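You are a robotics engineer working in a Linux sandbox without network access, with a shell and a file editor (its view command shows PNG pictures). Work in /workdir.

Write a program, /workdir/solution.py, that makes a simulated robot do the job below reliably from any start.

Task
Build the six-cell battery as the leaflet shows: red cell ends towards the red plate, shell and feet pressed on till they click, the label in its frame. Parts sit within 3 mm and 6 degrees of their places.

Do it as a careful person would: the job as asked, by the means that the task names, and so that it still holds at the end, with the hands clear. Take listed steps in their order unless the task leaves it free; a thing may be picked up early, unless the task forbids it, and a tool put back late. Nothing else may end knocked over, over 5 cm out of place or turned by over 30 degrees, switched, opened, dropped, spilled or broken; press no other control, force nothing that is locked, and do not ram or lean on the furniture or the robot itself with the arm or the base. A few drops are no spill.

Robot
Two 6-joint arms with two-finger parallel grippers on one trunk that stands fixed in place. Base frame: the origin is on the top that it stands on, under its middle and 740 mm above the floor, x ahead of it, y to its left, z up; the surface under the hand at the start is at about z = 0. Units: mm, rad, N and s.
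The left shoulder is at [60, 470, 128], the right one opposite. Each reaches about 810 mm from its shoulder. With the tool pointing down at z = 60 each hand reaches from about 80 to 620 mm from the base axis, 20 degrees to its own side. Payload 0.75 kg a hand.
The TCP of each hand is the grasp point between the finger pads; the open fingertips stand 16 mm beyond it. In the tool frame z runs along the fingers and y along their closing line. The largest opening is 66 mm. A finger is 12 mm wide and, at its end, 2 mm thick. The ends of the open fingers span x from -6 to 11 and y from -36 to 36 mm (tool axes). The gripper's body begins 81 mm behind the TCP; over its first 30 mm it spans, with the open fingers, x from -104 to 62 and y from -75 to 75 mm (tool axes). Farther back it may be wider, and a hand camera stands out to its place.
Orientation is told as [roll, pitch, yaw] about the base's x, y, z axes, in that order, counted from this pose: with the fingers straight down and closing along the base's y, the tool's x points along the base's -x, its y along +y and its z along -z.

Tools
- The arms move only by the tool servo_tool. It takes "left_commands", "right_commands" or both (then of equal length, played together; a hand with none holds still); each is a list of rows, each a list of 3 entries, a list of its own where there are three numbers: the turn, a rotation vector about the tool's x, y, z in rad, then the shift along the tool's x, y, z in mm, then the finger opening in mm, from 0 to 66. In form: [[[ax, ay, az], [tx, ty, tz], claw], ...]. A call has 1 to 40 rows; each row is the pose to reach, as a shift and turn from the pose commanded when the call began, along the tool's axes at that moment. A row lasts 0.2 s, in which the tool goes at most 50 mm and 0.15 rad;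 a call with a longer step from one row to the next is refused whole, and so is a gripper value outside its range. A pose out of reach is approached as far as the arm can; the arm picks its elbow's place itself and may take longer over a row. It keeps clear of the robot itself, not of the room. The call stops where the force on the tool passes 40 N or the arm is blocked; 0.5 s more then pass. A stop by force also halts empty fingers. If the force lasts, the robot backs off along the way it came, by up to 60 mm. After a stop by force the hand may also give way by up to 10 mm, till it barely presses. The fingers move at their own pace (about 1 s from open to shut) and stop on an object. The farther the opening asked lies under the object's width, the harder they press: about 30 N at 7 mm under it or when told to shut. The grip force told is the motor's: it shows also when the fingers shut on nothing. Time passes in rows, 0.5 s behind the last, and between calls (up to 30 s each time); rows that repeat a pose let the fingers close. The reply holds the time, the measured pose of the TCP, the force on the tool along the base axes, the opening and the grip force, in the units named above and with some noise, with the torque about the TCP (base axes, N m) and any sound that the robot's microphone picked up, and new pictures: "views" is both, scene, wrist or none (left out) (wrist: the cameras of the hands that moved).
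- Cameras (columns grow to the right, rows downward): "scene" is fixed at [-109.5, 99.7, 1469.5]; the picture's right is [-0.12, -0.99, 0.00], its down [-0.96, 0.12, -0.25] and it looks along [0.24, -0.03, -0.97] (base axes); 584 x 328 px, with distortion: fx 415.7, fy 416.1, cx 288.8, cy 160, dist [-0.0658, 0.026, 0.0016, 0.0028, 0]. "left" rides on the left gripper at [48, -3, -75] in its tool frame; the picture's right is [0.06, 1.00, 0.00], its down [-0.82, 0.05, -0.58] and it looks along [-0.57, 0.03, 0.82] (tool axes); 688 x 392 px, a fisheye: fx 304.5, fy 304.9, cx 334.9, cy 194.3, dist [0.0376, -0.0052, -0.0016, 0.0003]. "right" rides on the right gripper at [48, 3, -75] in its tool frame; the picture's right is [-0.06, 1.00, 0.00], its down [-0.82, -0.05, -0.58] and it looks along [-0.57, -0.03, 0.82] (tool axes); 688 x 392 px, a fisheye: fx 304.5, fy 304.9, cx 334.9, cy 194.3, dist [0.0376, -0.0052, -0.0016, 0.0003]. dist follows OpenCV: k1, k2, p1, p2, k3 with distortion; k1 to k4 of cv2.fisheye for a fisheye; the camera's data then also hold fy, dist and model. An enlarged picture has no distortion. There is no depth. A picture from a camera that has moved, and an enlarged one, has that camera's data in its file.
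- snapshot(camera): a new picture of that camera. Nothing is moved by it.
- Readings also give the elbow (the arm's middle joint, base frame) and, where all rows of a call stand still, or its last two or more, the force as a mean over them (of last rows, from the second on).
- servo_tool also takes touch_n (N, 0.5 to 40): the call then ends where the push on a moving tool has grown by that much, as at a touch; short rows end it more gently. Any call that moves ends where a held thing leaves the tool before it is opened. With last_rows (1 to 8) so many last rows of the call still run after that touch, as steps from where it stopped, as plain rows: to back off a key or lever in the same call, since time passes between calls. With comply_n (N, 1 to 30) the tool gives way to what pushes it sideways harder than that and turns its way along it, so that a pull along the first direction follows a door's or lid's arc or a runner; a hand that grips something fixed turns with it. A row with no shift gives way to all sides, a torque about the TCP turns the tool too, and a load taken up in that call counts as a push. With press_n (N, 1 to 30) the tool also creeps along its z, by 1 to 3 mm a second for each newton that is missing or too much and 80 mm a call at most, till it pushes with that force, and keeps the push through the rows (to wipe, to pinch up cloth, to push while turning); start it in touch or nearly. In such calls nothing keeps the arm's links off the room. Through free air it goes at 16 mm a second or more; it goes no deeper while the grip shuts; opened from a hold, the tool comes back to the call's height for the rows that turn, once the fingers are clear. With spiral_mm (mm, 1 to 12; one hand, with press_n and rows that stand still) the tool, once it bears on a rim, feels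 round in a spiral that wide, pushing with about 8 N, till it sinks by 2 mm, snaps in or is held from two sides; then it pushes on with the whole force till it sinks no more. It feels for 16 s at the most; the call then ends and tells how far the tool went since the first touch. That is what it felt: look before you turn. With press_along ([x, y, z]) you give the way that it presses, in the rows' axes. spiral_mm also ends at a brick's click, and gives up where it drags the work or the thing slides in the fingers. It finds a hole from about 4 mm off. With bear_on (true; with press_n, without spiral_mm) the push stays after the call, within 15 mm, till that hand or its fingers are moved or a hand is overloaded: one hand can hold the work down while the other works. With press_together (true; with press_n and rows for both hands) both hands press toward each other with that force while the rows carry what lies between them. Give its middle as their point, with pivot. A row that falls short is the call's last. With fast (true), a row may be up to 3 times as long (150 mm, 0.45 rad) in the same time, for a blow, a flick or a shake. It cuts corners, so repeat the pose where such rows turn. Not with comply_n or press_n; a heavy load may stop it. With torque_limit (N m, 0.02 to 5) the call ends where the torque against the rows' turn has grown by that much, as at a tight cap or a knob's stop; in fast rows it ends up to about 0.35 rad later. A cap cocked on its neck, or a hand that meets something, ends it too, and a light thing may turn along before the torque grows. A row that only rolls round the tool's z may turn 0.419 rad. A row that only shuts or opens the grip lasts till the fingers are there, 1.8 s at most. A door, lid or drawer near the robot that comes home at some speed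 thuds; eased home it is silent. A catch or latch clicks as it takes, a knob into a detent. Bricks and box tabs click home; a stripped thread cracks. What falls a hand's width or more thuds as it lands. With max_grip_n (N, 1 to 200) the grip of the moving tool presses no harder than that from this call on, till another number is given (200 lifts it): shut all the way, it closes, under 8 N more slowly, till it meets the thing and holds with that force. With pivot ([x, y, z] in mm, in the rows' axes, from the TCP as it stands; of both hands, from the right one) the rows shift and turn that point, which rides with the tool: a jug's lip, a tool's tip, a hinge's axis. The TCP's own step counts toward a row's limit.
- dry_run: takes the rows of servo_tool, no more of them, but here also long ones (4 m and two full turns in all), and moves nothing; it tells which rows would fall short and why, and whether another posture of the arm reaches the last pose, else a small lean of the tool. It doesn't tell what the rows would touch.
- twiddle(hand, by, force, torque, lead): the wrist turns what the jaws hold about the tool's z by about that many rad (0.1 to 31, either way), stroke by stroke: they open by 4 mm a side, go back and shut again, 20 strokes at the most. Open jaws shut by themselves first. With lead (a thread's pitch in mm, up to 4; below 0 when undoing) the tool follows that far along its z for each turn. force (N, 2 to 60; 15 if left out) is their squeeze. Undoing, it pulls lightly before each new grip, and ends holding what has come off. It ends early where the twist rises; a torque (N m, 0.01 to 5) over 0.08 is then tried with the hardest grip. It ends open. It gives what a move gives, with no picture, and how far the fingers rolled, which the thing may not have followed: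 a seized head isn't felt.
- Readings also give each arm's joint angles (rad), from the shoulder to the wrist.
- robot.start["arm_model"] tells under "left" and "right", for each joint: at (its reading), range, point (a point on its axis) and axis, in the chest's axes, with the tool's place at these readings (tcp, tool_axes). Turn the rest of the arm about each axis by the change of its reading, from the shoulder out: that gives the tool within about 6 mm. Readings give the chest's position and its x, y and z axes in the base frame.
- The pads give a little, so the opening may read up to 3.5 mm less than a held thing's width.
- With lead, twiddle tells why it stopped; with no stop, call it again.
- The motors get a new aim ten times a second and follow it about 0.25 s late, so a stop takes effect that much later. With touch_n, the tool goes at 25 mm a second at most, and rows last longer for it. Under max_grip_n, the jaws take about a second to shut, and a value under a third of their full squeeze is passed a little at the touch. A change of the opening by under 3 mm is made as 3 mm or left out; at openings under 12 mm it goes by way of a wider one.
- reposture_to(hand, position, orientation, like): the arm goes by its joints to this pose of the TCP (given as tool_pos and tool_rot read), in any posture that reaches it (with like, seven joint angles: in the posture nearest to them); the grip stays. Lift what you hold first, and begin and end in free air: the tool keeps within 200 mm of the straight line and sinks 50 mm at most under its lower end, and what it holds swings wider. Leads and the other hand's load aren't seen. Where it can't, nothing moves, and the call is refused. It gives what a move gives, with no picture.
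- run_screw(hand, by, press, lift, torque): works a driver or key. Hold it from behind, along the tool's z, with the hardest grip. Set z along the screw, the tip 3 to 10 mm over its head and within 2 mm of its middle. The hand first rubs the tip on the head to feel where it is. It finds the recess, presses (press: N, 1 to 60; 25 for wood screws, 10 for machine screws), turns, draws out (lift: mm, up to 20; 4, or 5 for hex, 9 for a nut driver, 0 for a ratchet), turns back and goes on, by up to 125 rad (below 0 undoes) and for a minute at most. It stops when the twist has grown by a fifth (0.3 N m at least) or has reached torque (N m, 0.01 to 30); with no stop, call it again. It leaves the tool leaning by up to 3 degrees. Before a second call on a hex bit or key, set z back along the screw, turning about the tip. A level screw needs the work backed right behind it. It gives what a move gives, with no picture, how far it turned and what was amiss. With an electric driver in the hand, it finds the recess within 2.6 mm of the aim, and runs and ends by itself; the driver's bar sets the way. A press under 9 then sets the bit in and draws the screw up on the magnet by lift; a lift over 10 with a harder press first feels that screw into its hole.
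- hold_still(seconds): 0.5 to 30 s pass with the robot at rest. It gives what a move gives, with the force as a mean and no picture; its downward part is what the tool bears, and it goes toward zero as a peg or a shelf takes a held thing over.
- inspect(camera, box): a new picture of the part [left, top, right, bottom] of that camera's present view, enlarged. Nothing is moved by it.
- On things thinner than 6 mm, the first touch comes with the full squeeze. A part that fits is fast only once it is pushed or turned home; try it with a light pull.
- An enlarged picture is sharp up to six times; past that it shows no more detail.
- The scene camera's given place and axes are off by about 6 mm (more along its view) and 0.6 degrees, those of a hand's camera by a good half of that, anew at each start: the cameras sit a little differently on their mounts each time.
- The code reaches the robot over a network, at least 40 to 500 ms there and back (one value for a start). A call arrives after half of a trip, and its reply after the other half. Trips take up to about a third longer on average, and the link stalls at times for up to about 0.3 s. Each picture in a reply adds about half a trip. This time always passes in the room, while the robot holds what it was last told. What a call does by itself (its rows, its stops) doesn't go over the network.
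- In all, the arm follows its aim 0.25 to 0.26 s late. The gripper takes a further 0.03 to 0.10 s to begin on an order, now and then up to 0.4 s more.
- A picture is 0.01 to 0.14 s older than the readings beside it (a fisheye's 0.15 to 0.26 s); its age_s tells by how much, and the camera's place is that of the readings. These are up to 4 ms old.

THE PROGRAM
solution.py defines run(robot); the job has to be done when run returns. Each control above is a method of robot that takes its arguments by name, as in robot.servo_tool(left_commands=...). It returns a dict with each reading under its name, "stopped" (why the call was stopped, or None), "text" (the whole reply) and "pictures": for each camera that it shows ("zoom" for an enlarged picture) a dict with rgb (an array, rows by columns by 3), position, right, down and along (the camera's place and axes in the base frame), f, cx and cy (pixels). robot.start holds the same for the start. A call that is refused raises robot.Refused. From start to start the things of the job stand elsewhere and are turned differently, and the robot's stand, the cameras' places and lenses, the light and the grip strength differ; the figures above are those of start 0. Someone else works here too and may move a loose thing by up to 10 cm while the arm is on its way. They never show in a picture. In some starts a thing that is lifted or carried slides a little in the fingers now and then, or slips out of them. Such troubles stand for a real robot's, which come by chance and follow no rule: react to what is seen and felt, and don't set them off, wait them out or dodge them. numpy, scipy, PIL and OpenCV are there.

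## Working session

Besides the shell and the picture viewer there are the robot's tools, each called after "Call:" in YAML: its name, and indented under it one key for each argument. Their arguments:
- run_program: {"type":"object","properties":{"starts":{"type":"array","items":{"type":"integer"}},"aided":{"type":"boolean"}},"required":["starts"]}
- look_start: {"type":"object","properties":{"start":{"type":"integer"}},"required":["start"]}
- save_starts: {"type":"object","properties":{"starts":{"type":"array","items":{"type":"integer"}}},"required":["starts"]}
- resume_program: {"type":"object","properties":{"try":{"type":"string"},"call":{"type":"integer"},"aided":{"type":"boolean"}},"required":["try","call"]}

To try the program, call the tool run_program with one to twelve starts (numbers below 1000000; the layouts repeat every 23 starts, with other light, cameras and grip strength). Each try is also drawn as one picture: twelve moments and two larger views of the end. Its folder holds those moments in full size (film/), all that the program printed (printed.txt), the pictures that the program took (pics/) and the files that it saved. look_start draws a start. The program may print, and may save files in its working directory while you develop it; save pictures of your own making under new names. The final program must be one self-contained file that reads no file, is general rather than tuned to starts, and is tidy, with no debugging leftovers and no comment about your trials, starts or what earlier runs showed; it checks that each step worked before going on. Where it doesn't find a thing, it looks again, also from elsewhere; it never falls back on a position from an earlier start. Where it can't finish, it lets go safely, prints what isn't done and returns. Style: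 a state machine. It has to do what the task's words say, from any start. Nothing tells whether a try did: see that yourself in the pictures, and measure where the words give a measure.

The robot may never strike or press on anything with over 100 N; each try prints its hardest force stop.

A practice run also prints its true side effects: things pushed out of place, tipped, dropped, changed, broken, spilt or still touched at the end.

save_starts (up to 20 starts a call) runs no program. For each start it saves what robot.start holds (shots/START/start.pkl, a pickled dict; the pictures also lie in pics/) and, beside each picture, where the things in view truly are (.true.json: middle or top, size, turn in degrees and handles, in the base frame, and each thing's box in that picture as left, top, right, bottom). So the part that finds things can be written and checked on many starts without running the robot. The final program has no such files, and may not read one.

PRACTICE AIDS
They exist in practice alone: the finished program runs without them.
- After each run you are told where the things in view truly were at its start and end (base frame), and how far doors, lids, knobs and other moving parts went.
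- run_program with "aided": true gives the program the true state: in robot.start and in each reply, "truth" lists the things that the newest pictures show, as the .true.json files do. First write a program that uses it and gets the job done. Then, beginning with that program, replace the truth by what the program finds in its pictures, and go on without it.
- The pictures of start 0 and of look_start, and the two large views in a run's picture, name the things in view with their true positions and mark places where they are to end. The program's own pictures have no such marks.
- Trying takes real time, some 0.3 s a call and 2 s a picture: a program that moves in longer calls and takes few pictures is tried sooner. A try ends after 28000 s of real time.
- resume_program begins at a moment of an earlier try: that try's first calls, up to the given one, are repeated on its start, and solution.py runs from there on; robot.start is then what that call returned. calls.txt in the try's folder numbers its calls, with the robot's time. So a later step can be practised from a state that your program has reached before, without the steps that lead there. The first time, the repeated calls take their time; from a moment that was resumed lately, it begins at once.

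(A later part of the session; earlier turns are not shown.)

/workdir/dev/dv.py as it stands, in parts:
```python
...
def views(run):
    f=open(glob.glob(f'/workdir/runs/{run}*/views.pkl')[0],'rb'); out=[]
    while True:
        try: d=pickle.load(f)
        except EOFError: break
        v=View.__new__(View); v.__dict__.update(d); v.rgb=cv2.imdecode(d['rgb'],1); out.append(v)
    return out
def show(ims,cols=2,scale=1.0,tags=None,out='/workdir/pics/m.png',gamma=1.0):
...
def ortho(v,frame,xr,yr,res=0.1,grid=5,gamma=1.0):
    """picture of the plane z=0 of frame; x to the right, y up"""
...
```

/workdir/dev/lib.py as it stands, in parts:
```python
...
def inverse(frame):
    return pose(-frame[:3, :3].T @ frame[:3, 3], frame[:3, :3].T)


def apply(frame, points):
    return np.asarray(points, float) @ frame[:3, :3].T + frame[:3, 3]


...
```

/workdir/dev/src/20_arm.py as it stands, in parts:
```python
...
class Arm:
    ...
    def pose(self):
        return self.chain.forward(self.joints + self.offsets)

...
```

```bash
cd /workdir && cat dev/src/00* 2>/dev/null; cat dev/src/20_arm.py
```

```text
# --------------------------------------------------------------------------- arms

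JOINTS = [0, 1, 3, 4, 5, 6]
LINK_MASS = np.array([0.0, 0.8, 0.6, 0.3, 0.3, 0.8])
WRIST_TO_TCP = 200.0
REACH = 585.0


class Trouble(Exception):
    """A step did not work out."""


class Chain:
    """The kinematics of one arm, from the robot's own model."""

    def __init__(self, start, side):
        model = start['arm_model'][side]
        chest = pose(start['chest position'], orthonormal(np.array(start['chest axes']).T))
        self.home = np.array(model['at'])[JOINTS]
        self.limits = np.array(model['range'])[JOINTS]
        self.points = apply(chest, np.array(model['point'])[JOINTS])
        self.axes = unit(np.array(model['axis'])[JOINTS] @ chest[:3, :3].T)
        self.tool = chest @ pose(model['tcp'], orthonormal(np.array(model['tool_axes']).T))
        self.shoulder = self.points[1]

    def links(self, joints):
        """The tool's pose, and a point on each joint's axis with that axis."""
        turn, shift = np.eye(3), np.zeros(3)
        points, axes = np.empty((6, 3)), np.empty((6, 3))
        for j in range(6):
            points[j], axes[j] = turn @ self.points[j] + shift, turn @ self.axes[j]
            turn = turn @ rotation(self.axes[j] * (joints[j] - self.home[j]))
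            shift = points[j] - turn @ self.points[j]
        return pose(shift, turn) @ self.tool, points, axes

    def forward(self, joints):
        return self.links(joints)[0]

    def jacobian(self, joints):
        tool, points, axes = self.links(joints)
        return tool, np.vstack([np.cross(axes, tool[:3, 3] - points).T, axes.T])

    def solve(self, target, seed):
        """The joint angles near seed that reach target, or None."""
        joints = np.array(seed, float)
        scale = np.array([1, 1, 1, WRIST_TO_TCP, WRIST_TO_TCP, WRIST_TO_TCP])
        for _ in range(40):
            tool, slope = self.jacobian(joints)
            error = scale * np.r_[target[:3, 3] - tool[:3, 3], rotation_vector(target[:3, :3] @ tool[:3, :3].T)]
            if np.abs(error).max() < 0.01:
                return joints
            slope = slope * scale[:, None]
            step = np.linalg.solve(slope.T @ slope + np.eye(6), slope.T @ error)
            joints += step * min(1.0, 0.5 / np.abs(step).max())
        return None

    def posture(self, target, margin=0.08):
        """The usual posture (elbow up, forearm not flipped) for a pose well within reach, or None."""
        wrist = target[:3, 3] - WRIST_TO_TCP * target[:3, 2] - self.shoulder
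        if np.linalg.norm(wrist) > REACH or np.hypot(wrist[0], wrist[1]) < 110:
            return None
        seed = self.home.copy()
        seed[0] = np.arctan2(wrist[1], wrist[0]) * self.axes[0, 2]
        tool, _, axes = self.links(seed)
        seed[5] += rotation_vector(target[:3, :3] @ tool[:3, :3].T) @ axes[5]
        joints = self.solve(target, seed)
        if joints is None:
            return None
        joints[5] = wrap(joints[5])
        inside = (joints > self.limits[:, 0] + margin) & (joints < self.limits[:, 1] - margin)
        return joints if inside.all() and abs(joints[3]) < 2.0 else None

    def gravity(self, joints):
        """The torque (N m) of the arm's own weight on each joint."""
        tool, points, axes = self.links(joints)
        centres = np.vstack([(points[:5] + points[1:]) / 2, apply(tool, (-10, 0, -100))])
        moments = np.cumsum((LINK_MASS[:, None] * centres)[::-1], 0)[::-1]
        masses = np.cumsum(LINK_MASS[::-1])[::-1]
        return np.sum(np.cross(moments - masses[:, None] * points, -0.00981 * UP) * axes, 1)


class Arm:
    """One arm. Its poses are true ones: the readings corrected by the calibration."""

    def __init__(self, robot, side):
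        self.robot, self.side = robot, side
        self.sign = 1 if side == 'left' else -1
        self.chain = Chain(robot.start, side)
        self.offsets = np.zeros(6)
        self.mount = np.eye(4)
        self.bias = np.zeros((2, 6))
        self.claw = 66.0
        self.read(robot.start)
        self.lens = View(robot.start['pictures'][side])
        self.in_tool = inverse(self.chain.tool) @ self.lens.read
        self.command = self.joints.copy()
        self.synced = False

    def read(self, reply):
        self.reply = reply
        roll, pitch, yaw = reply[self.side + '_tool_rot']
        rough = np.array(reply[self.side + '_joint angles'])[JOINTS]
        fine = self.chain.solve(tool_pose(reply[self.side + '_tool_pos'], yaw, pitch, roll), rough)
        self.joints = rough if fine is None or np.abs(fine - rough).max() > 0.03 else fine
        self.width = reply[self.side + '_gripper_width']
        self.force = np.array(reply[self.side + '_contact_force'], float)
        return reply

    @property
    def pose(self):
        return self.chain.forward(self.joints + self.offsets)

    def camera_pose(self, joints, offsets, mount):
        return self.chain.forward(joints + offsets) @ self.in_tool @ mount

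    def view(self, picture):
        view = View(picture)
        joints = self.chain.solve(view.read @ inverse(self.in_tool), self.joints)
        self.joints = self.joints if joints is None else joints
        view.arm, view.joints, view.width, view.tool = self, self.joints.copy(), self.width, self.pose
        view.pose = self.camera_pose(view.joints, self.offsets, self.mount)
        return view

    def look(self):
        return self.view(self.robot.snapshot(camera=self.side)['pictures'][self.side])

    def zoom(self, box):
        return self.view(self.robot.inspect(camera=self.side, box=[int(v) for v in box])['pictures']['zoom'])

    def sync(self):
        """Gives the arm an absolute aim, so that the commanded pose is known again."""
        self.command = self.joints + self.lag(self.joints, np.zeros(6))
        aim = self.chain.forward(self.command)
        angles = Rotation.from_matrix(aim[:3, :3] @ DOWN).as_euler('xyz')
        self.read(self.robot.reposture_to(hand=self.side, position=aim[:3, 3].tolist(), orientation=angles.tolist(),
                                          like=self.reply[self.side + '_joint angles']))
        self.synced = True

    def lag(self, joints, direction):
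        """How far the command has to lead each joint, at rest (0) or moving (-1 or 1)."""
        load = self.chain.gravity(joints)
        rest = np.array([0, -2.9, -1.4, -5, -5, 0]) * load
        band = np.array([3, 6 + 1.5 * abs(load[1]), 6, 2, 3, 2.5])
        learnt = np.where(direction > 0, self.bias[1], self.bias[0]) * np.abs(direction) + \
            self.bias.mean(0) * (1 - np.abs(direction))
        return (rest + band * direction) / 1000 + learnt

    def play(self, commands, claws=None, **options):
        """Sends a list of commanded joint angles as rows of servo_tool."""
        claws = [self.claw] * len(commands) if claws is None else claws
        for first in range(0, len(commands), 40):
            origin = inverse(self.chain.forward(self.command))
            steps = [origin @ self.chain.forward(joints) for joints in commands[first:first + 40]]
            rows = [[rotation_vector(step[:3, :3]).tolist(), step[:3, 3].tolist(), float(claw)]
                    for step, claw in zip(steps, claws[first:])]
            reply = self.read(self.robot.servo_tool(**{self.side + '_commands': rows}, **options))
            self.command, self.claw = commands[first + len(rows) - 1], rows[-1][2]
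            if reply['stopped']:
                self.synced = False
                break
        return reply

    def follow(self, path, rest=True, **options):
        """Runs along true joint angles, with the command leading by what friction holds back."""
        path = [joints - self.offsets for joints in path]
        start, commands, direction = self.joints, [], np.zeros(6)
        before = start
        for joints in path:
            moving = np.abs(joints - before) > 0.0012
            direction = np.where(moving, np.sign(joints - before), 0)
            before = np.where(moving, joints, before)
            commands.append(joints + self.lag(joints, direction))
        commands.append(commands[-1])
        if rest:
            commands.append(path[-1] + self.lag(path[-1], 0.3 * direction))
        reply = self.play(self.paced(commands), **options)
        if not reply['stopped']:
            miss = np.clip(path[-1] - self.joints, -0.008, 0.008)
            for j in np.flatnonzero(direction):
                self.bias[int(direction[j] > 0), j] += 0.3 * miss[j]
            self.bias = np.clip(self.bias, -0.015, 0.015)
        return reply

    def paced(self, commands):
        """Splits steps that are too long for one row."""
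        result, last = [], self.command
        for joints in commands:
            step = inverse(self.chain.forward(last)) @ self.chain.forward(joints)
            size = max(np.linalg.norm(step[:3, 3]) / 45, np.linalg.norm(rotation_vector(step[:3, :3])) / 0.14)
            count = max(1, int(np.ceil(size)))
            result += [last + (joints - last) * (k + 1) / count for k in range(count)]
            last = joints
        return result

    def line(self, target, step=30.0, start=None):
        """True joint angles along the straight way to target; the wrist turns the way its range allows."""
        first = self.joints + self.offsets if start is None else start
        last = self.chain.posture(target)
        if last is None:
            raise Trouble('a pose is out of reach of the %s arm' % self.side)
        origin = self.chain.forward(first)
        length = np.linalg.norm(target[:3, 3] - origin[:3, 3])
        turn = np.abs((last - first)[3:]).sum() + abs(last[0] - first[0])
        count = max(1, int(np.ceil(max(length / step, turn / 0.16))))
        path = []
        for k in range(1, count + 1):
            share = k / count
            joints = first + (last - first) * share
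            place = origin[:3, 3] + (target[:3, 3] - origin[:3, 3]) * share
            straight = self.chain.solve(pose(place, self.chain.forward(joints)[:3, :3]), joints)
            usable = straight is not None and np.abs(straight - joints).max() < 0.6 and \
                (straight > self.chain.limits[:, 0] + 0.03).all() and (straight < self.chain.limits[:, 1] - 0.03).all()
            path.append(straight if usable else joints)
        return path

    def move(self, target, step=30.0, **options):
        if not self.synced:
            self.sync()
        return self.follow(self.line(target, step), **options)

    def settle(self, target, tolerance=(0.5, 0.5, 1.0), turn=0.012, tries=10):
        """Corrects until the tool is within tolerance (along its own axes) of target."""
        for _ in range(tries):
            error = inverse(self.pose) @ target
            if (np.abs(error[:3, 3]) < tolerance).all() and np.abs(rotation_vector(error[:3, :3])).max() < turn:
                return True
            self.move(target)
        return False

    def grip(self, opening, **options):
        self.claw = opening
        return self.play([self.command] * 2, **options)
```

```bash
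cd /workdir && cat dev/src/30_jig.py dev/exp/debug.py dev/exp/e1.py dev/dv.py
```

```text
# --------------------------------------------------------------------------- the jig, and calibration on it
# Jig frame: x along the shell towards the red plate, y towards the board's slot, z up from the bench.

FLOOR = 10.0
BAYS = (-70.0, 0.0, 70.0)
LANES = (-15.0, 7.0)
MARKS = np.array([(bay + end, lane, FLOOR) for end in (22, -22) for bay in BAYS for lane in LANES])
IS_PLUS = np.arange(12) < 6


def mark_blobs(view):
    """Middles of the small red and white spots on a dull ground: rows of (is red, column, row)."""
    image = cv2.GaussianBlur(view.rgb.astype(np.float32), (0, 0), 0.7)
    red = image[..., 0] - (image[..., 1] + image[..., 2]) / 2
    light = image.mean(2)
    ground = cv2.medianBlur(light.astype(np.uint8), 21)
    red = red - cv2.medianBlur(np.clip(red + 128, 0, 255).astype(np.uint8), 21) + 128
    found = []
    for is_red, signal, level in ((1, red, 0.3 * ground + 8), (0, light - ground, 0.4 * ground + 12)):
        count, labels, boxes, _ = cv2.connectedComponentsWithStats((signal > level).astype(np.uint8))
        for i in range(1, count):
            x, y, w, h, area = boxes[i]
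            if not 6 < area < 600 or min(x, y, light.shape[1] - x - w, light.shape[0] - y - h) < 4:
                continue
            window = np.s_[y - 4:y + h + 4, x - 4:x + w + 4]
            spot = cv2.dilate((labels[window] == i).astype(np.uint8), np.ones((3, 3)))
            ring = cv2.dilate(spot, np.ones((5, 5))) > spot
            if light[window][ring].std() > 0.2 * light[window][ring].mean() + 3:
                continue
            weight = np.clip(signal[window] - np.median(signal[window][ring]), 0, None) * spot
            moments = cv2.moments(weight.astype(np.float32))
            if moments['m00'] > 0:
                found.append((is_red, x - 4 + moments['m10'] / moments['m00'], y - 4 + moments['m01'] / moments['m00']))
    return np.array(found).reshape(-1, 3)


def match_marks(view, blobs, jig, within):
    """Pairs of (mark numbers, pixels) for the spots that lie where that jig pose puts the marks."""
    if not len(blobs):
        return np.zeros(0, int), np.zeros((0, 2))
    spots = apply(inverse(jig), view.on_plane(blobs[:, 1:], FLOOR))
    distance = np.linalg.norm(spots[:, None] - MARKS, axis=2) + 1000 * (blobs[:, :1] != IS_PLUS)
    numbers = np.flatnonzero(distance.min(0) < within)
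    return numbers, blobs[distance.argmin(0)[numbers], 1:]


def search_jig(view, blobs):
    """The jig pose that explains most spots, tried from every two red spots a bay or two apart."""
    spots = view.on_plane(blobs[:, 1:], FLOOR)
    reds = spots[blobs[:, 0] == 1]
    best, most = None, 6.0
    for a in reds:
        for b in reds:
            length = np.linalg.norm(b - a)
            if not 0.85 < length / (70 * max(1, round(length / 70))) < 1.15 or length > 165:
                continue
            yaw = np.arctan2(b[1] - a[1], b[0] - a[0])
            model = apply(flat_pose(0, 0, 0, yaw), MARKS * length / (70 * max(1, round(length / 70))))
            for mark in model[IS_PLUS]:
                apart = np.linalg.norm((spots[:, None] - (model - mark + a))[..., :2], axis=2)
                apart += 1000 * (blobs[:, :1] != IS_PLUS)
                score = np.exp(-(apart.min(0) / 6) ** 2).sum()
                if score > most:
                    numbers = np.flatnonzero(apart.min(0) < 8)
                    best, most = (flat_pose(*(a - mark)[:2], 0, yaw), numbers, blobs[apart.argmin(0)[numbers], 1:]), score
    return best


class Calibration:
    """Finds the joints' offsets, the cameras' mounts and the jig's pose from sightings of the marks."""

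    SPREAD = np.array([0.02, 0.015, 0.02, 0.05, 0.05, 0.04, 3, 3, 3, 0.007, 0.007, 0.007])

    def __init__(self, arms):
        self.arms, self.sightings, self.jig = arms, [], None
        self.values = np.zeros(27)

    def add(self, view):
        blobs = mark_blobs(view)
        known = sum(seen.arm is view.arm for seen, _, _ in self.sightings)
        if known >= 3:
            numbers, pixels = match_marks(view, blobs, self.jig, 5.0)
        else:
            found = search_jig(view, blobs)
            if found is None or (self.jig is not None and np.linalg.norm((found[0] - self.jig)[:3, 3]) > 45):
                return False
            _, numbers, pixels = found
            self.first = found[0] if self.jig is None else self.first
        if len(numbers) < 5:
            return False
        self.sightings.append((view, numbers, pixels))
        self.solve(3)
        return True

    def unpack(self, x):
        errors = {arm: x[3 + 12 * k:15 + 12 * k] * self.SPREAD for k, arm in enumerate(self.arms)}
        return self.first @ flat_pose(x[0], x[1], 0, x[2] / 100), errors

    def residuals(self, x):
        jig, errors = self.unpack(x)
        marks = apply(jig, MARKS)
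        misses = [view.project(marks[numbers], view.arm.camera_pose(view.joints, errors[view.arm][:6], nudge(errors[view.arm][6:])))
                  - pixels for view, numbers, pixels in self.sightings]
        return np.concatenate(misses).ravel() / 0.5, np.r_[x[:3] / 50, x[3:]]

    def solve(self, steps=6):
        self.values = least_squares(self.residuals, self.values, steps)
        self.jig, errors = self.unpack(self.values)
        for arm in self.arms:
            arm.offsets, arm.mount = errors[arm][:6], nudge(errors[arm][6:])
import pickle as _pickle
np.set_printoptions(precision=2, suppress=True, linewidth=200)
_saved = []
def keep(view, tag, **extra):
    d = {k: v for k, v in view.__dict__.items() if k != 'arm' and not k.startswith('_')}
    d.update(extra); d['side'] = view.arm.side; d['tag'] = tag; d['rgb'] = cv2.imencode('.png', view.rgb)[1]
    d['mount'] = view.arm.in_tool @ view.arm.mount; d['t'] = view.arm.reply.get('t')
    with open('views.pkl', 'ab') as f: _pickle.dump(d, f)
def camera_at(arm, eye, yaw, pitch=0.0, roll=0.0):
    T = tool_pose((0, 0, 0), yaw, pitch, roll)
    return shifted(T, np.array(eye) - apply(T, (48, 0, -75)))
def aim(arm, point, dist, yaw, pitch=0.0, roll=0.0, ray=(-0.36, 0, 0.93)):
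    T = tool_pose((0, 0, 0), yaw, pitch, roll)
    return camera_at(arm, np.array(point) - dist * T[:3, :3] @ unit(ray), yaw, pitch, roll)
def zoom_on(arm, point, half):
    v = arm.lens; v.pose = arm.pose @ arm.in_tool @ arm.mount
    u = v.project(point); h = half * 305 / np.linalg.norm(np.array(point) - v.pose[:3, 3])
    return arm.zoom([max(u[0] - h, 0), max(u[1] - h, 0), min(u[0] + h, 687), min(u[1] + h, 391)])
def quick_calibration(robot):
    arms = [Arm(robot, 'left'), Arm(robot, 'right')]
    cal = Calibration(arms)
    for a in arms: a.move(tool_pose((280, a.sign * 380, 230)))
    for a in arms[::-1]:
        for y in (120, 20):
            a.move(tool_pose((280, a.sign * y, 190), 0, 0.2)); ok = cal.add(a.look())
            if ok: break
        c = cal.jig[:3, 3]
        for dist, yaw, pitch, roll, dy in ((260, 0, .3, .2, 40), (200, 0, 0, -.1, 0), (190, .9, .2, 0, 30), (250, 1.57, -.1, 0, 30), (200, 1.57, .3, 0, 30), (300, .6, .0, -.3, 0), (190, -.7, .1, -.3, 30), (240, -1.2, .35, 0, 60)):
            for extra in (0, 30, 60, 90):
                T = aim(a, c + [0, a.sign * (dy + extra), 10], dist, -a.sign * yaw, pitch, a.sign * roll)
                if a.chain.posture(T) is not None and T[2, 3] > 100:
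                    a.move(T); cal.add(a.look()); break
        a.move(tool_pose((280, a.sign * 380, 230)))
    cal.solve()
    r = cal.residuals(cal.values)[0] * 0.5
    print('jig', cal.jig[:3, 3], np.degrees(yaw_of(cal.jig)), 'n', len(cal.sightings), 'med', np.median(abs(r)), 'rms', r.std())
    for a in arms: print(a.side, a.offsets * 1000, a.mount[:3, 3], rotation_vector(a.mount[:3, :3]) * 1000, 'bias', a.bias * 1000)
    return arms, cal
def run(robot):
    (L, R), cal = quick_calibration(robot)
    J = cal.jig
    def shot(a, P, half, tag, dist=150, yaw=0, pitch=0., roll=0., wide=False):
        T = aim(a, P, dist, yaw, pitch, roll)
        if a.chain.posture(T) is None: print('skip', tag); return
        hi = shifted(a.pose, [0, 0, max(0, 130 - a.pose[2, 3])])
        if np.linalg.norm((T - a.pose)[:2, 3]) > 60: a.move(hi); a.move(shifted(T, [0, 0, max(0, 130 - T[2, 3])]))
        a.move(T); robot.hold_still(seconds=0.5)
        if wide: keep(a.look(), tag + 'w', jig=J)
        keep(zoom_on(a, P, half), tag, jig=J)
    for x in (-80, 0, 80):
        shot(R, apply(J, (x, 0, 10)), 50, 'jigtop%d' % x, 170, 0, 0.37, wide=True)
        shot(R, apply(J, (x, 0, 10)), 50, 'jigfront%d' % x, 160, 0, -0.25, wide=True)
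        shot(R, apply(J, (x, 0, 10)), 50, 'jigside%d' % x, 160, 1.57, 0.0, wide=True)
    shot(R, apply(J, (-100, 0, 10)), 35, 'jigendL', 160, 1.57, -0.3)
    shot(R, apply(J, (100, 0, 10)), 35, 'jigendR', 160, -1.4, -0.1)
    for yaw, pitch in ((0, .37), (1.1, -.2), (-2., -.2)):
        shot(R, (343, -308, 15), 30, 'conn%d' % yaw, 150, yaw, pitch)
    for yaw, pitch in ((1.0, .37), (1.0, -.2), (-2.1, -.2)):
        shot(R, (213, -330, 12), 70, 'board%d' % yaw, 170, yaw, pitch)
    for yaw, pitch in ((0, .37), (0, -.3)):
        shot(R, (393, -185, 4), 20, 'foot', 150, yaw, pitch)
    for yaw, pitch in ((-.44, .37), (-.44, -.4), (1.13, -.4), (2.7, -.2)):
        shot(R, (438, -422, 16), 120, 'shell', 220, yaw, pitch)
    shot(R, (438 + 38, -422 + 82, 26), 30, 'shellhole', 150, -.44, .37)
    for yaw, pitch, d in ((0, .37, 190), (0, -.5, 200), (1.4, -.5, 200)):
        shot(R, (467, -143, 70), 80, 'label', d, yaw, pitch)
    R.move(shifted(R.pose, [0, 0, 60])); R.move(tool_pose((280, -380, 230)))
    for yaw, pitch in ((0, .37), (1.5, -.25), (-1.6, -.25)):
        shot(L, (372, 156, 15), 60, 'plates', 165, yaw, pitch, wide=True)
        shot(L, (379, 231, 15), 28, 'white', 150, yaw, pitch)
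    shot(L, (289, 360, 9), 45, 'cell', 150, -.5, -.3)
    shot(L, (224, 225, 15), 45, 'cell', 150, 1.2, -.3)
    # the right gripper, seen by the left camera
    L.move(shifted(L.pose, [0, 0, 80])); L.move(tool_pose((300, 250, 230), -1.57, 0))
    L.move(tool_pose((300, 220, 220), -1.57, -1.1))
    for yaw, claw in ((0, 66), (1.57, 66), (1.57, 0), (0.8, 20), (3.14, 66)):
        R.move(tool_pose((300, -130, 190), yaw)); R.grip(claw); robot.hold_still(seconds=1)
        keep(zoom_on(L, apply(R.pose, (0, 0, -100)), 140), 'gripper', other=R.pose, claw=R.width)
        if yaw in (0, 1.57): keep(zoom_on(L, apply(R.pose, (0, 0, -25)), 55), 'fingers', other=R.pose, claw=R.width)
    for claw in (66, 40, 20, 0):
        R.grip(claw); robot.hold_still(seconds=1); keep(R.look(), 'own'); keep(R.zoom((200, 60, 480, 260)), 'ownz')
import sys,glob,pickle; sys.path.insert(0,'/workdir/dev')
from lib import *
np.set_printoptions(precision=2,suppress=True,linewidth=200)
def views(run):
    f=open(glob.glob(f'/workdir/runs/{run}*/views.pkl')[0],'rb'); out=[]
    while True:
        try: d=pickle.load(f)
        except EOFError: break
        v=View.__new__(View); v.__dict__.update(d); v.rgb=cv2.imdecode(d['rgb'],1); out.append(v)
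    return out
def show(ims,cols=2,scale=1.0,tags=None,out='/workdir/pics/m.png',gamma=1.0):
    ims=[cv2.resize(np.ascontiguousarray(i),None,fx=scale,fy=scale,interpolation=cv2.INTER_CUBIC if scale>1 else cv2.INTER_AREA) for i in ims]
    ims=[np.dstack([i]*3) if i.ndim==2 else i for i in ims]
    if gamma!=1: ims=[(255*(i/255.)**gamma).astype(np.uint8) for i in ims]
    h=max(i.shape[0] for i in ims); w=max(i.shape[1] for i in ims); rows=(len(ims)+cols-1)//cols
    W=np.zeros((h*rows,w*cols,3),np.uint8)
    for k,i in enumerate(ims):
        i=i.copy()
        if tags: cv2.putText(i,str(tags[k]),(3,14),0,0.5,(255,255,0),1,cv2.LINE_AA)
        W[(k//cols)*h:(k//cols)*h+i.shape[0],(k%cols)*w:(k%cols)*w+i.shape[1]]=i
    cv2.imwrite(out,W[...,::-1])
def ortho(v,frame,xr,yr,res=0.1,grid=5,gamma=1.0):
    """picture of the plane z=0 of frame; x to the right, y up"""
    xs=np.arange(xr[0],xr[1],res); ys=np.arange(yr[1],yr[0],-res)
    X,Y=np.meshgrid(xs,ys); u=v.project(apply(frame,np.dstack([X,Y,0*X]))).astype(np.float32)
    im=cv2.remap(v.rgb,u[...,0],u[...,1],cv2.INTER_CUBIC)
    im=(255*(im/255.)**gamma).astype(np.uint8)
    if grid:
        o=im.copy()
        for x in np.arange(np.ceil(xr[0]/grid)*grid,xr[1],grid):
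            c=int(round((x-xr[0])/res)); cv2.line(o,(c,0),(c,im.shape[0]),(0,255,0),1)
        for y in np.arange(np.ceil(yr[0]/grid)*grid,yr[1],grid):
            c=int(round((yr[1]-y)/res)); cv2.line(o,(0,c),(im.shape[1],c),(0,255,0),1)
        im=cv2.addWeighted(im,.8,o,.2,0)
        g=grid*(2 if grid/res<40 else 1)
        for x in np.arange(np.ceil(xr[0]/g)*g,xr[1],g): cv2.putText(im,'%g'%x,(int((x-xr[0])/res)-8,im.shape[0]-4),0,0.4,(255,255,0),1,cv2.LINE_AA)
        for y in np.arange(np.ceil(yr[0]/g)*g,yr[1],g): cv2.putText(im,'%g'%y,(1,int((yr[1]-y)/res)+4),0,0.4,(255,255,0),1,cv2.LINE_AA)
    return im
```

```bash
cd /workdir && cat > dev/t8.py <<'E'
from dv import *
V=views('011')
for i,v in enumerate(V): print(i,v.tag,v.rgb.shape[:2],end=' | ')
show([V[i].rgb for i in (1,7,13,3,9,15)],3,0.8,[1,7,13,3,9,15])
E
cd dev && python3 t8.py; ls ../start0/pics ../shots/5 ../shots/5/pics; cat ../shots/5/pics/*scene*.true.json | head -c 5000
```

```text
0 jigtop-80w (392, 688) | 1 jigtop-80 (688, 688) | 2 jigfront-80w (392, 688) | 3 jigfront-80 (688, 688) | 4 jigside-80w (392, 688) | 5 jigside-80 (688, 688) | 6 jigtop0w (392, 688) | 7 jigtop0 (688, 688) | 8 jigfront0w (392, 688) | 9 jigfront0 (688, 688) | 10 jigside0w (392, 688) | 11 jigside0 (688, 688) | 12 jigtop80w (392, 688) | 13 jigtop80 (688, 688) | 14 jigfront80w (392, 688) | 15 jigfront80 (688, 688) | 16 jigside80w (392, 688) | 17 jigside80 (688, 688) | 18 jigendL (688, 688) | 19 jigendR (688, 688) | 20 conn0 (688, 688) | 21 conn1 (688, 688) | 22 conn-2 (688, 688) | 23 board1 (688, 688) | 24 board1 (688, 688) | 25 board-2 (688, 688) | 26 foot (688, 688) | 27 foot (688, 688) | 28 shell (688, 688) | 29 shell (688, 688) | 30 shell (688, 688) | 31 shell (688, 688) | 32 shellhole (688, 688) | 33 label (688, 688) | 34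 label (688, 688) | 35 platesw (392, 688) | 36 plates (688, 688) | 37 white (688, 688) | 38 platesw (392, 688) | 39 plates (688, 688) | 40 white (688, 688) | 41 platesw (392, 688) | 42 plates (688, 688) | 43 white (688, 688) | 44 cell (688, 688) | 45 cell (688, 688) | 46 gripper (688, 688) | 47 fingers (688, 688) | 48 gripper (688, 688) | 49 fingers (688, 688) | 50 gripper (688, 688) | 51 fingers (688, 688) | 52 gripper (688, 688) | 53 gripper (688, 688) | 54 own (392, 688) | 55 ownz (688, 688) | 56 own (392, 688) | 57 ownz (688, 688) | 58 own (392, 688) | 59 ownz (688, 688) | 60 own (392, 688) | 61 ownz (688, 688) | ../shots/5:
pics
start.pkl

../shots/5/pics:
000_left.json
000_left.png
000_left.true.json
000_right.json
000_right.png
000_right.true.json
000_scene.json
000_scene.png
000_scene.true.json

../start0/pics:
000_left.json
000_left.png
000_right.json
000_right.png
000_scene.json
000_scene.png
{"time_s": 0.0, "things": [{"name": "round cell", "centre": [391.0, 330.0, 9.0], "size": [65.0, 18.0, 18.0], "yaw": 52.0, "tilt": 34, "foot_top_z": [-3.0, 22.0], "box": [177, 240, 216, 265]}, {"name": "round cell", "centre": [109.0, 151.0, 9.0], "size": [65.0, 18.0, 18.0], "yaw": 163.0, "tilt": 0, "foot_top_z": [0.0, 18.0], "box": [354, 206, 388, 225]}, {"name": "round cell", "centre": [224.0, 225.0, 15.0], "size": [65.0, 18.0, 18.0], "yaw": -23.0, "tilt": 11, "foot_top_z": [4.0, 26.0], "box": [289, 217, 323, 238]}, {"name": "round cell", "centre": [289.0, 360.0, 9.0], "size": [65.0, 18.0, 18.0], "yaw": -33.0, "tilt": 128, "foot_top_z": [-4.0, 22.0], "box": [231, 260, 266, 290]}, {"name": "round cell", "centre": [374.0, -53.0, 9.0], "size": [65.0, 18.0, 18.0], "yaw": 116.0, "tilt": 0, "foot_top_z": [0.0, 18.0], "box": [262, 149, 274, 166]}, {"name": "round cell", "centre":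 [460.0, 198.0, 9.0], "size": [65.0, 18.0, 18.0], "yaw": 48.0, "tilt": 169, "foot_top_z": [-2.0, 20.0], "box": [176, 197, 210, 215]}, {"name": "black contact plate", "centre": [370.0, 131.0, 15.0], "size": [4.0, 41.0, 18.0], "yaw": -95.0, "tilt": 0, "foot_top_z": [6.0, 24.0], "box": [236, 187, 255, 198]}, {"name": "white contact plate", "centre": [379.0, 231.0, 15.0], "size": [4.0, 41.0, 18.0], "yaw": -95.0, "tilt": 0, "foot_top_z": [6.0, 24.0], "box": [213, 212, 235, 224]}, {"name": "white contact plate", "centre": [366.0, 82.0, 15.0], "size": [4.0, 41.0, 18.0], "yaw": -95.0, "tilt": 0, "foot_top_z": [6.0, 24.0], "box": [246, 176, 264, 186]}, {"name": "red contact plate", "centre": [375.0, 181.0, 15.0], "size": [4.0, 41.0, 18.0], "yaw": -95.0, "tilt": 0, "foot_top_z": [6.0, 24.0], "box": [225, 199, 246, 210]}, {"name": "green protection board", "centre": [213.0, -330.0, 12.0], "size": [120.0, 6.0, 18.0], "yaw": -31.0, "tilt": 3, "foot_top_z": [0.0, 24.0], "box": [329, 115, 362, 132]}, {"name": "yellow connector", "centre": [343.0, -308.0, 15.0], "size": [40.0, 6.0, 18.0], "yaw": 154.0, "tilt": 0, "foot_top_z": [6.0, 24.0], "box": [296, 117, 307, 126]}, {"name": "rating label", "centre": [467.0, -143.0, 75.0], "size": [38.0, 90.0, 0.0], "yaw": -87.0, "tilt": 0, "foot_top_z": [74.0, 76.0], "box": [226, 114, 262, 121]}, {"name": "upper shell", "centre": [438.0, -422.0, 16.0], "size": [224.0, 58.0, 20.0], "yaw": 65.0, "tilt": 0, "foot_top_z": [6.0, 26.0], "box": [256, 96, 307, 121]}, {"name": "rubber foot", "centre": [393.0, -185.0, 4.0], "size": [16.0, 16.0, 8.0], "yaw": -38.0, "tilt": 0, "foot_top_z": [0.0, 8.0]}, {"name": "lower shell", "centre": [275.0, -100.0, 15.0], "size": [224.0, 58.0, 14.0], "yaw": -90.0, "tilt": 0, "foot_top_z": [8.0, 22.0], "box": [290, 132, 328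, 176]}]}
```

View /workdir/pics/m.png

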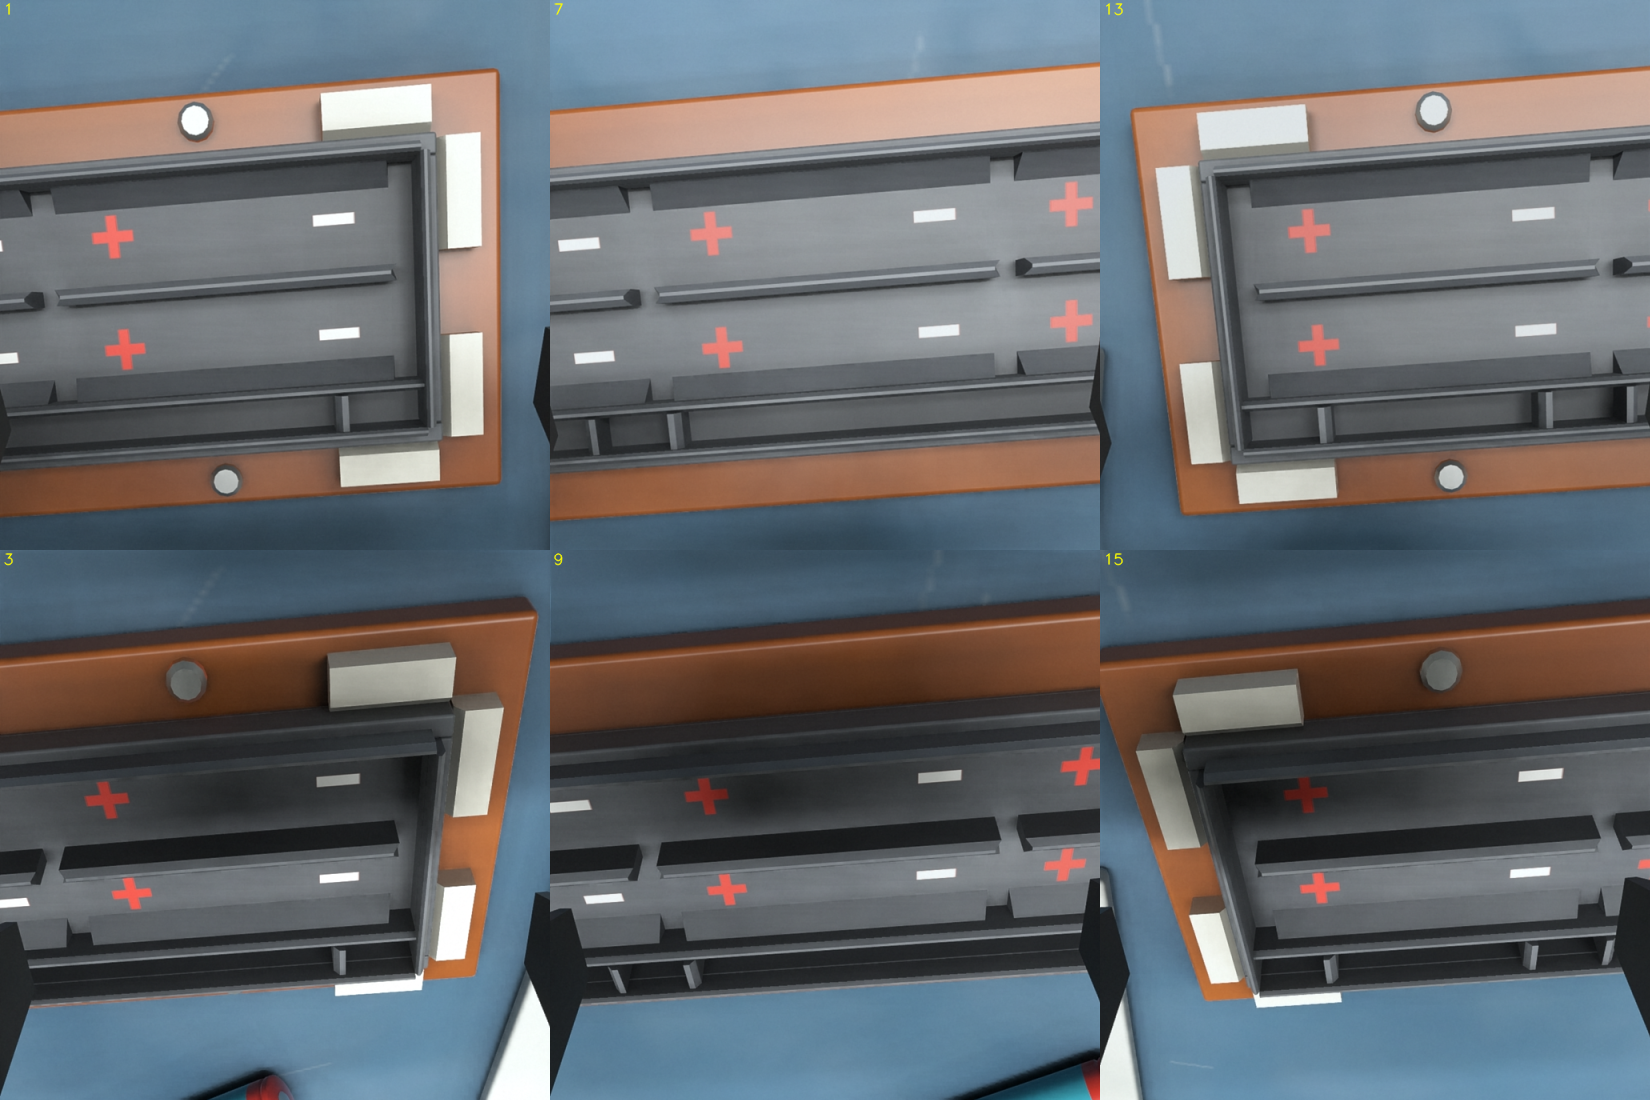

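```bash
cd /workdir && cat > dev/t8.py <<'E'
from dv import *
V=views('011')
ims=[]
for z in (10,22):
  ims.append(ortho(V[1],V[1].jig@pose((0,0,z)),(-130,-25),(-42,42),0.125,5,0.7))
for z in (10,22):
  ims.append(ortho(V[13],V[13].jig@pose((0,0,z)),(25,130),(-42,42),0.125,5,0.7))
show(ims,2,1,['z10','z22','z10','z22'])
for i in (1,7,13): print(apply(inverse(V[i].jig),V[i].pose[:3,3]))
E
cd dev && python3 t8.py
```

```text
[-81.8   -0.39 178.03]
[ -1.29   0.16 180.21]
[ 78.09   1.05 182.23]
```

View /workdir/pics/m.png

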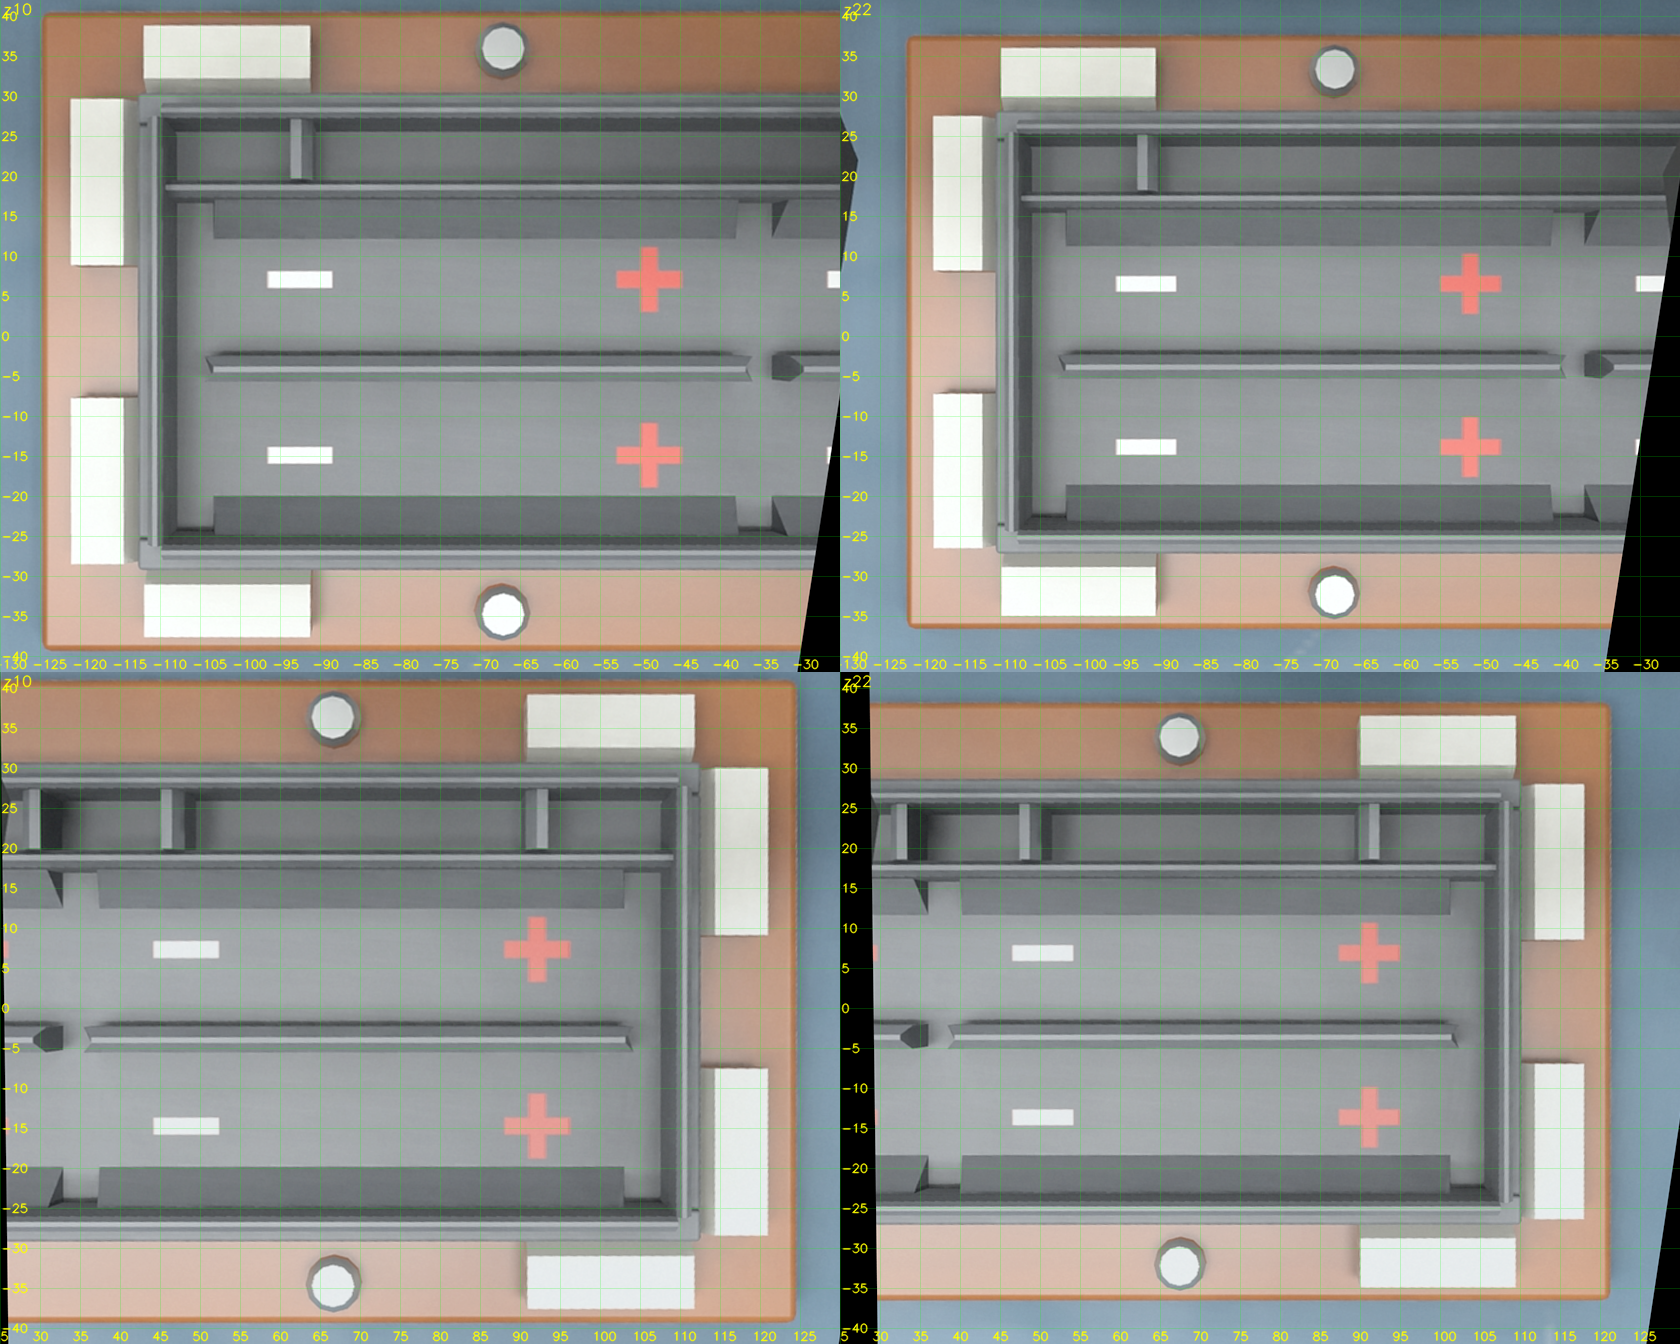

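```bash
cd /workdir && cat > dev/t8.py <<'E'
from dv import *
V=views('011')
I=(5,11,17,18,19,9)
show([V[i].rgb for i in I],3,0.9,I,gamma=0.6)
I=(37,40,43,44,45,39)
show([V[i].rgb for i in I],3,0.9,I,gamma=0.8,out='/workdir/pics/m2.png')
E
cd dev && python3 t8.py
```

```text
(no output)
```

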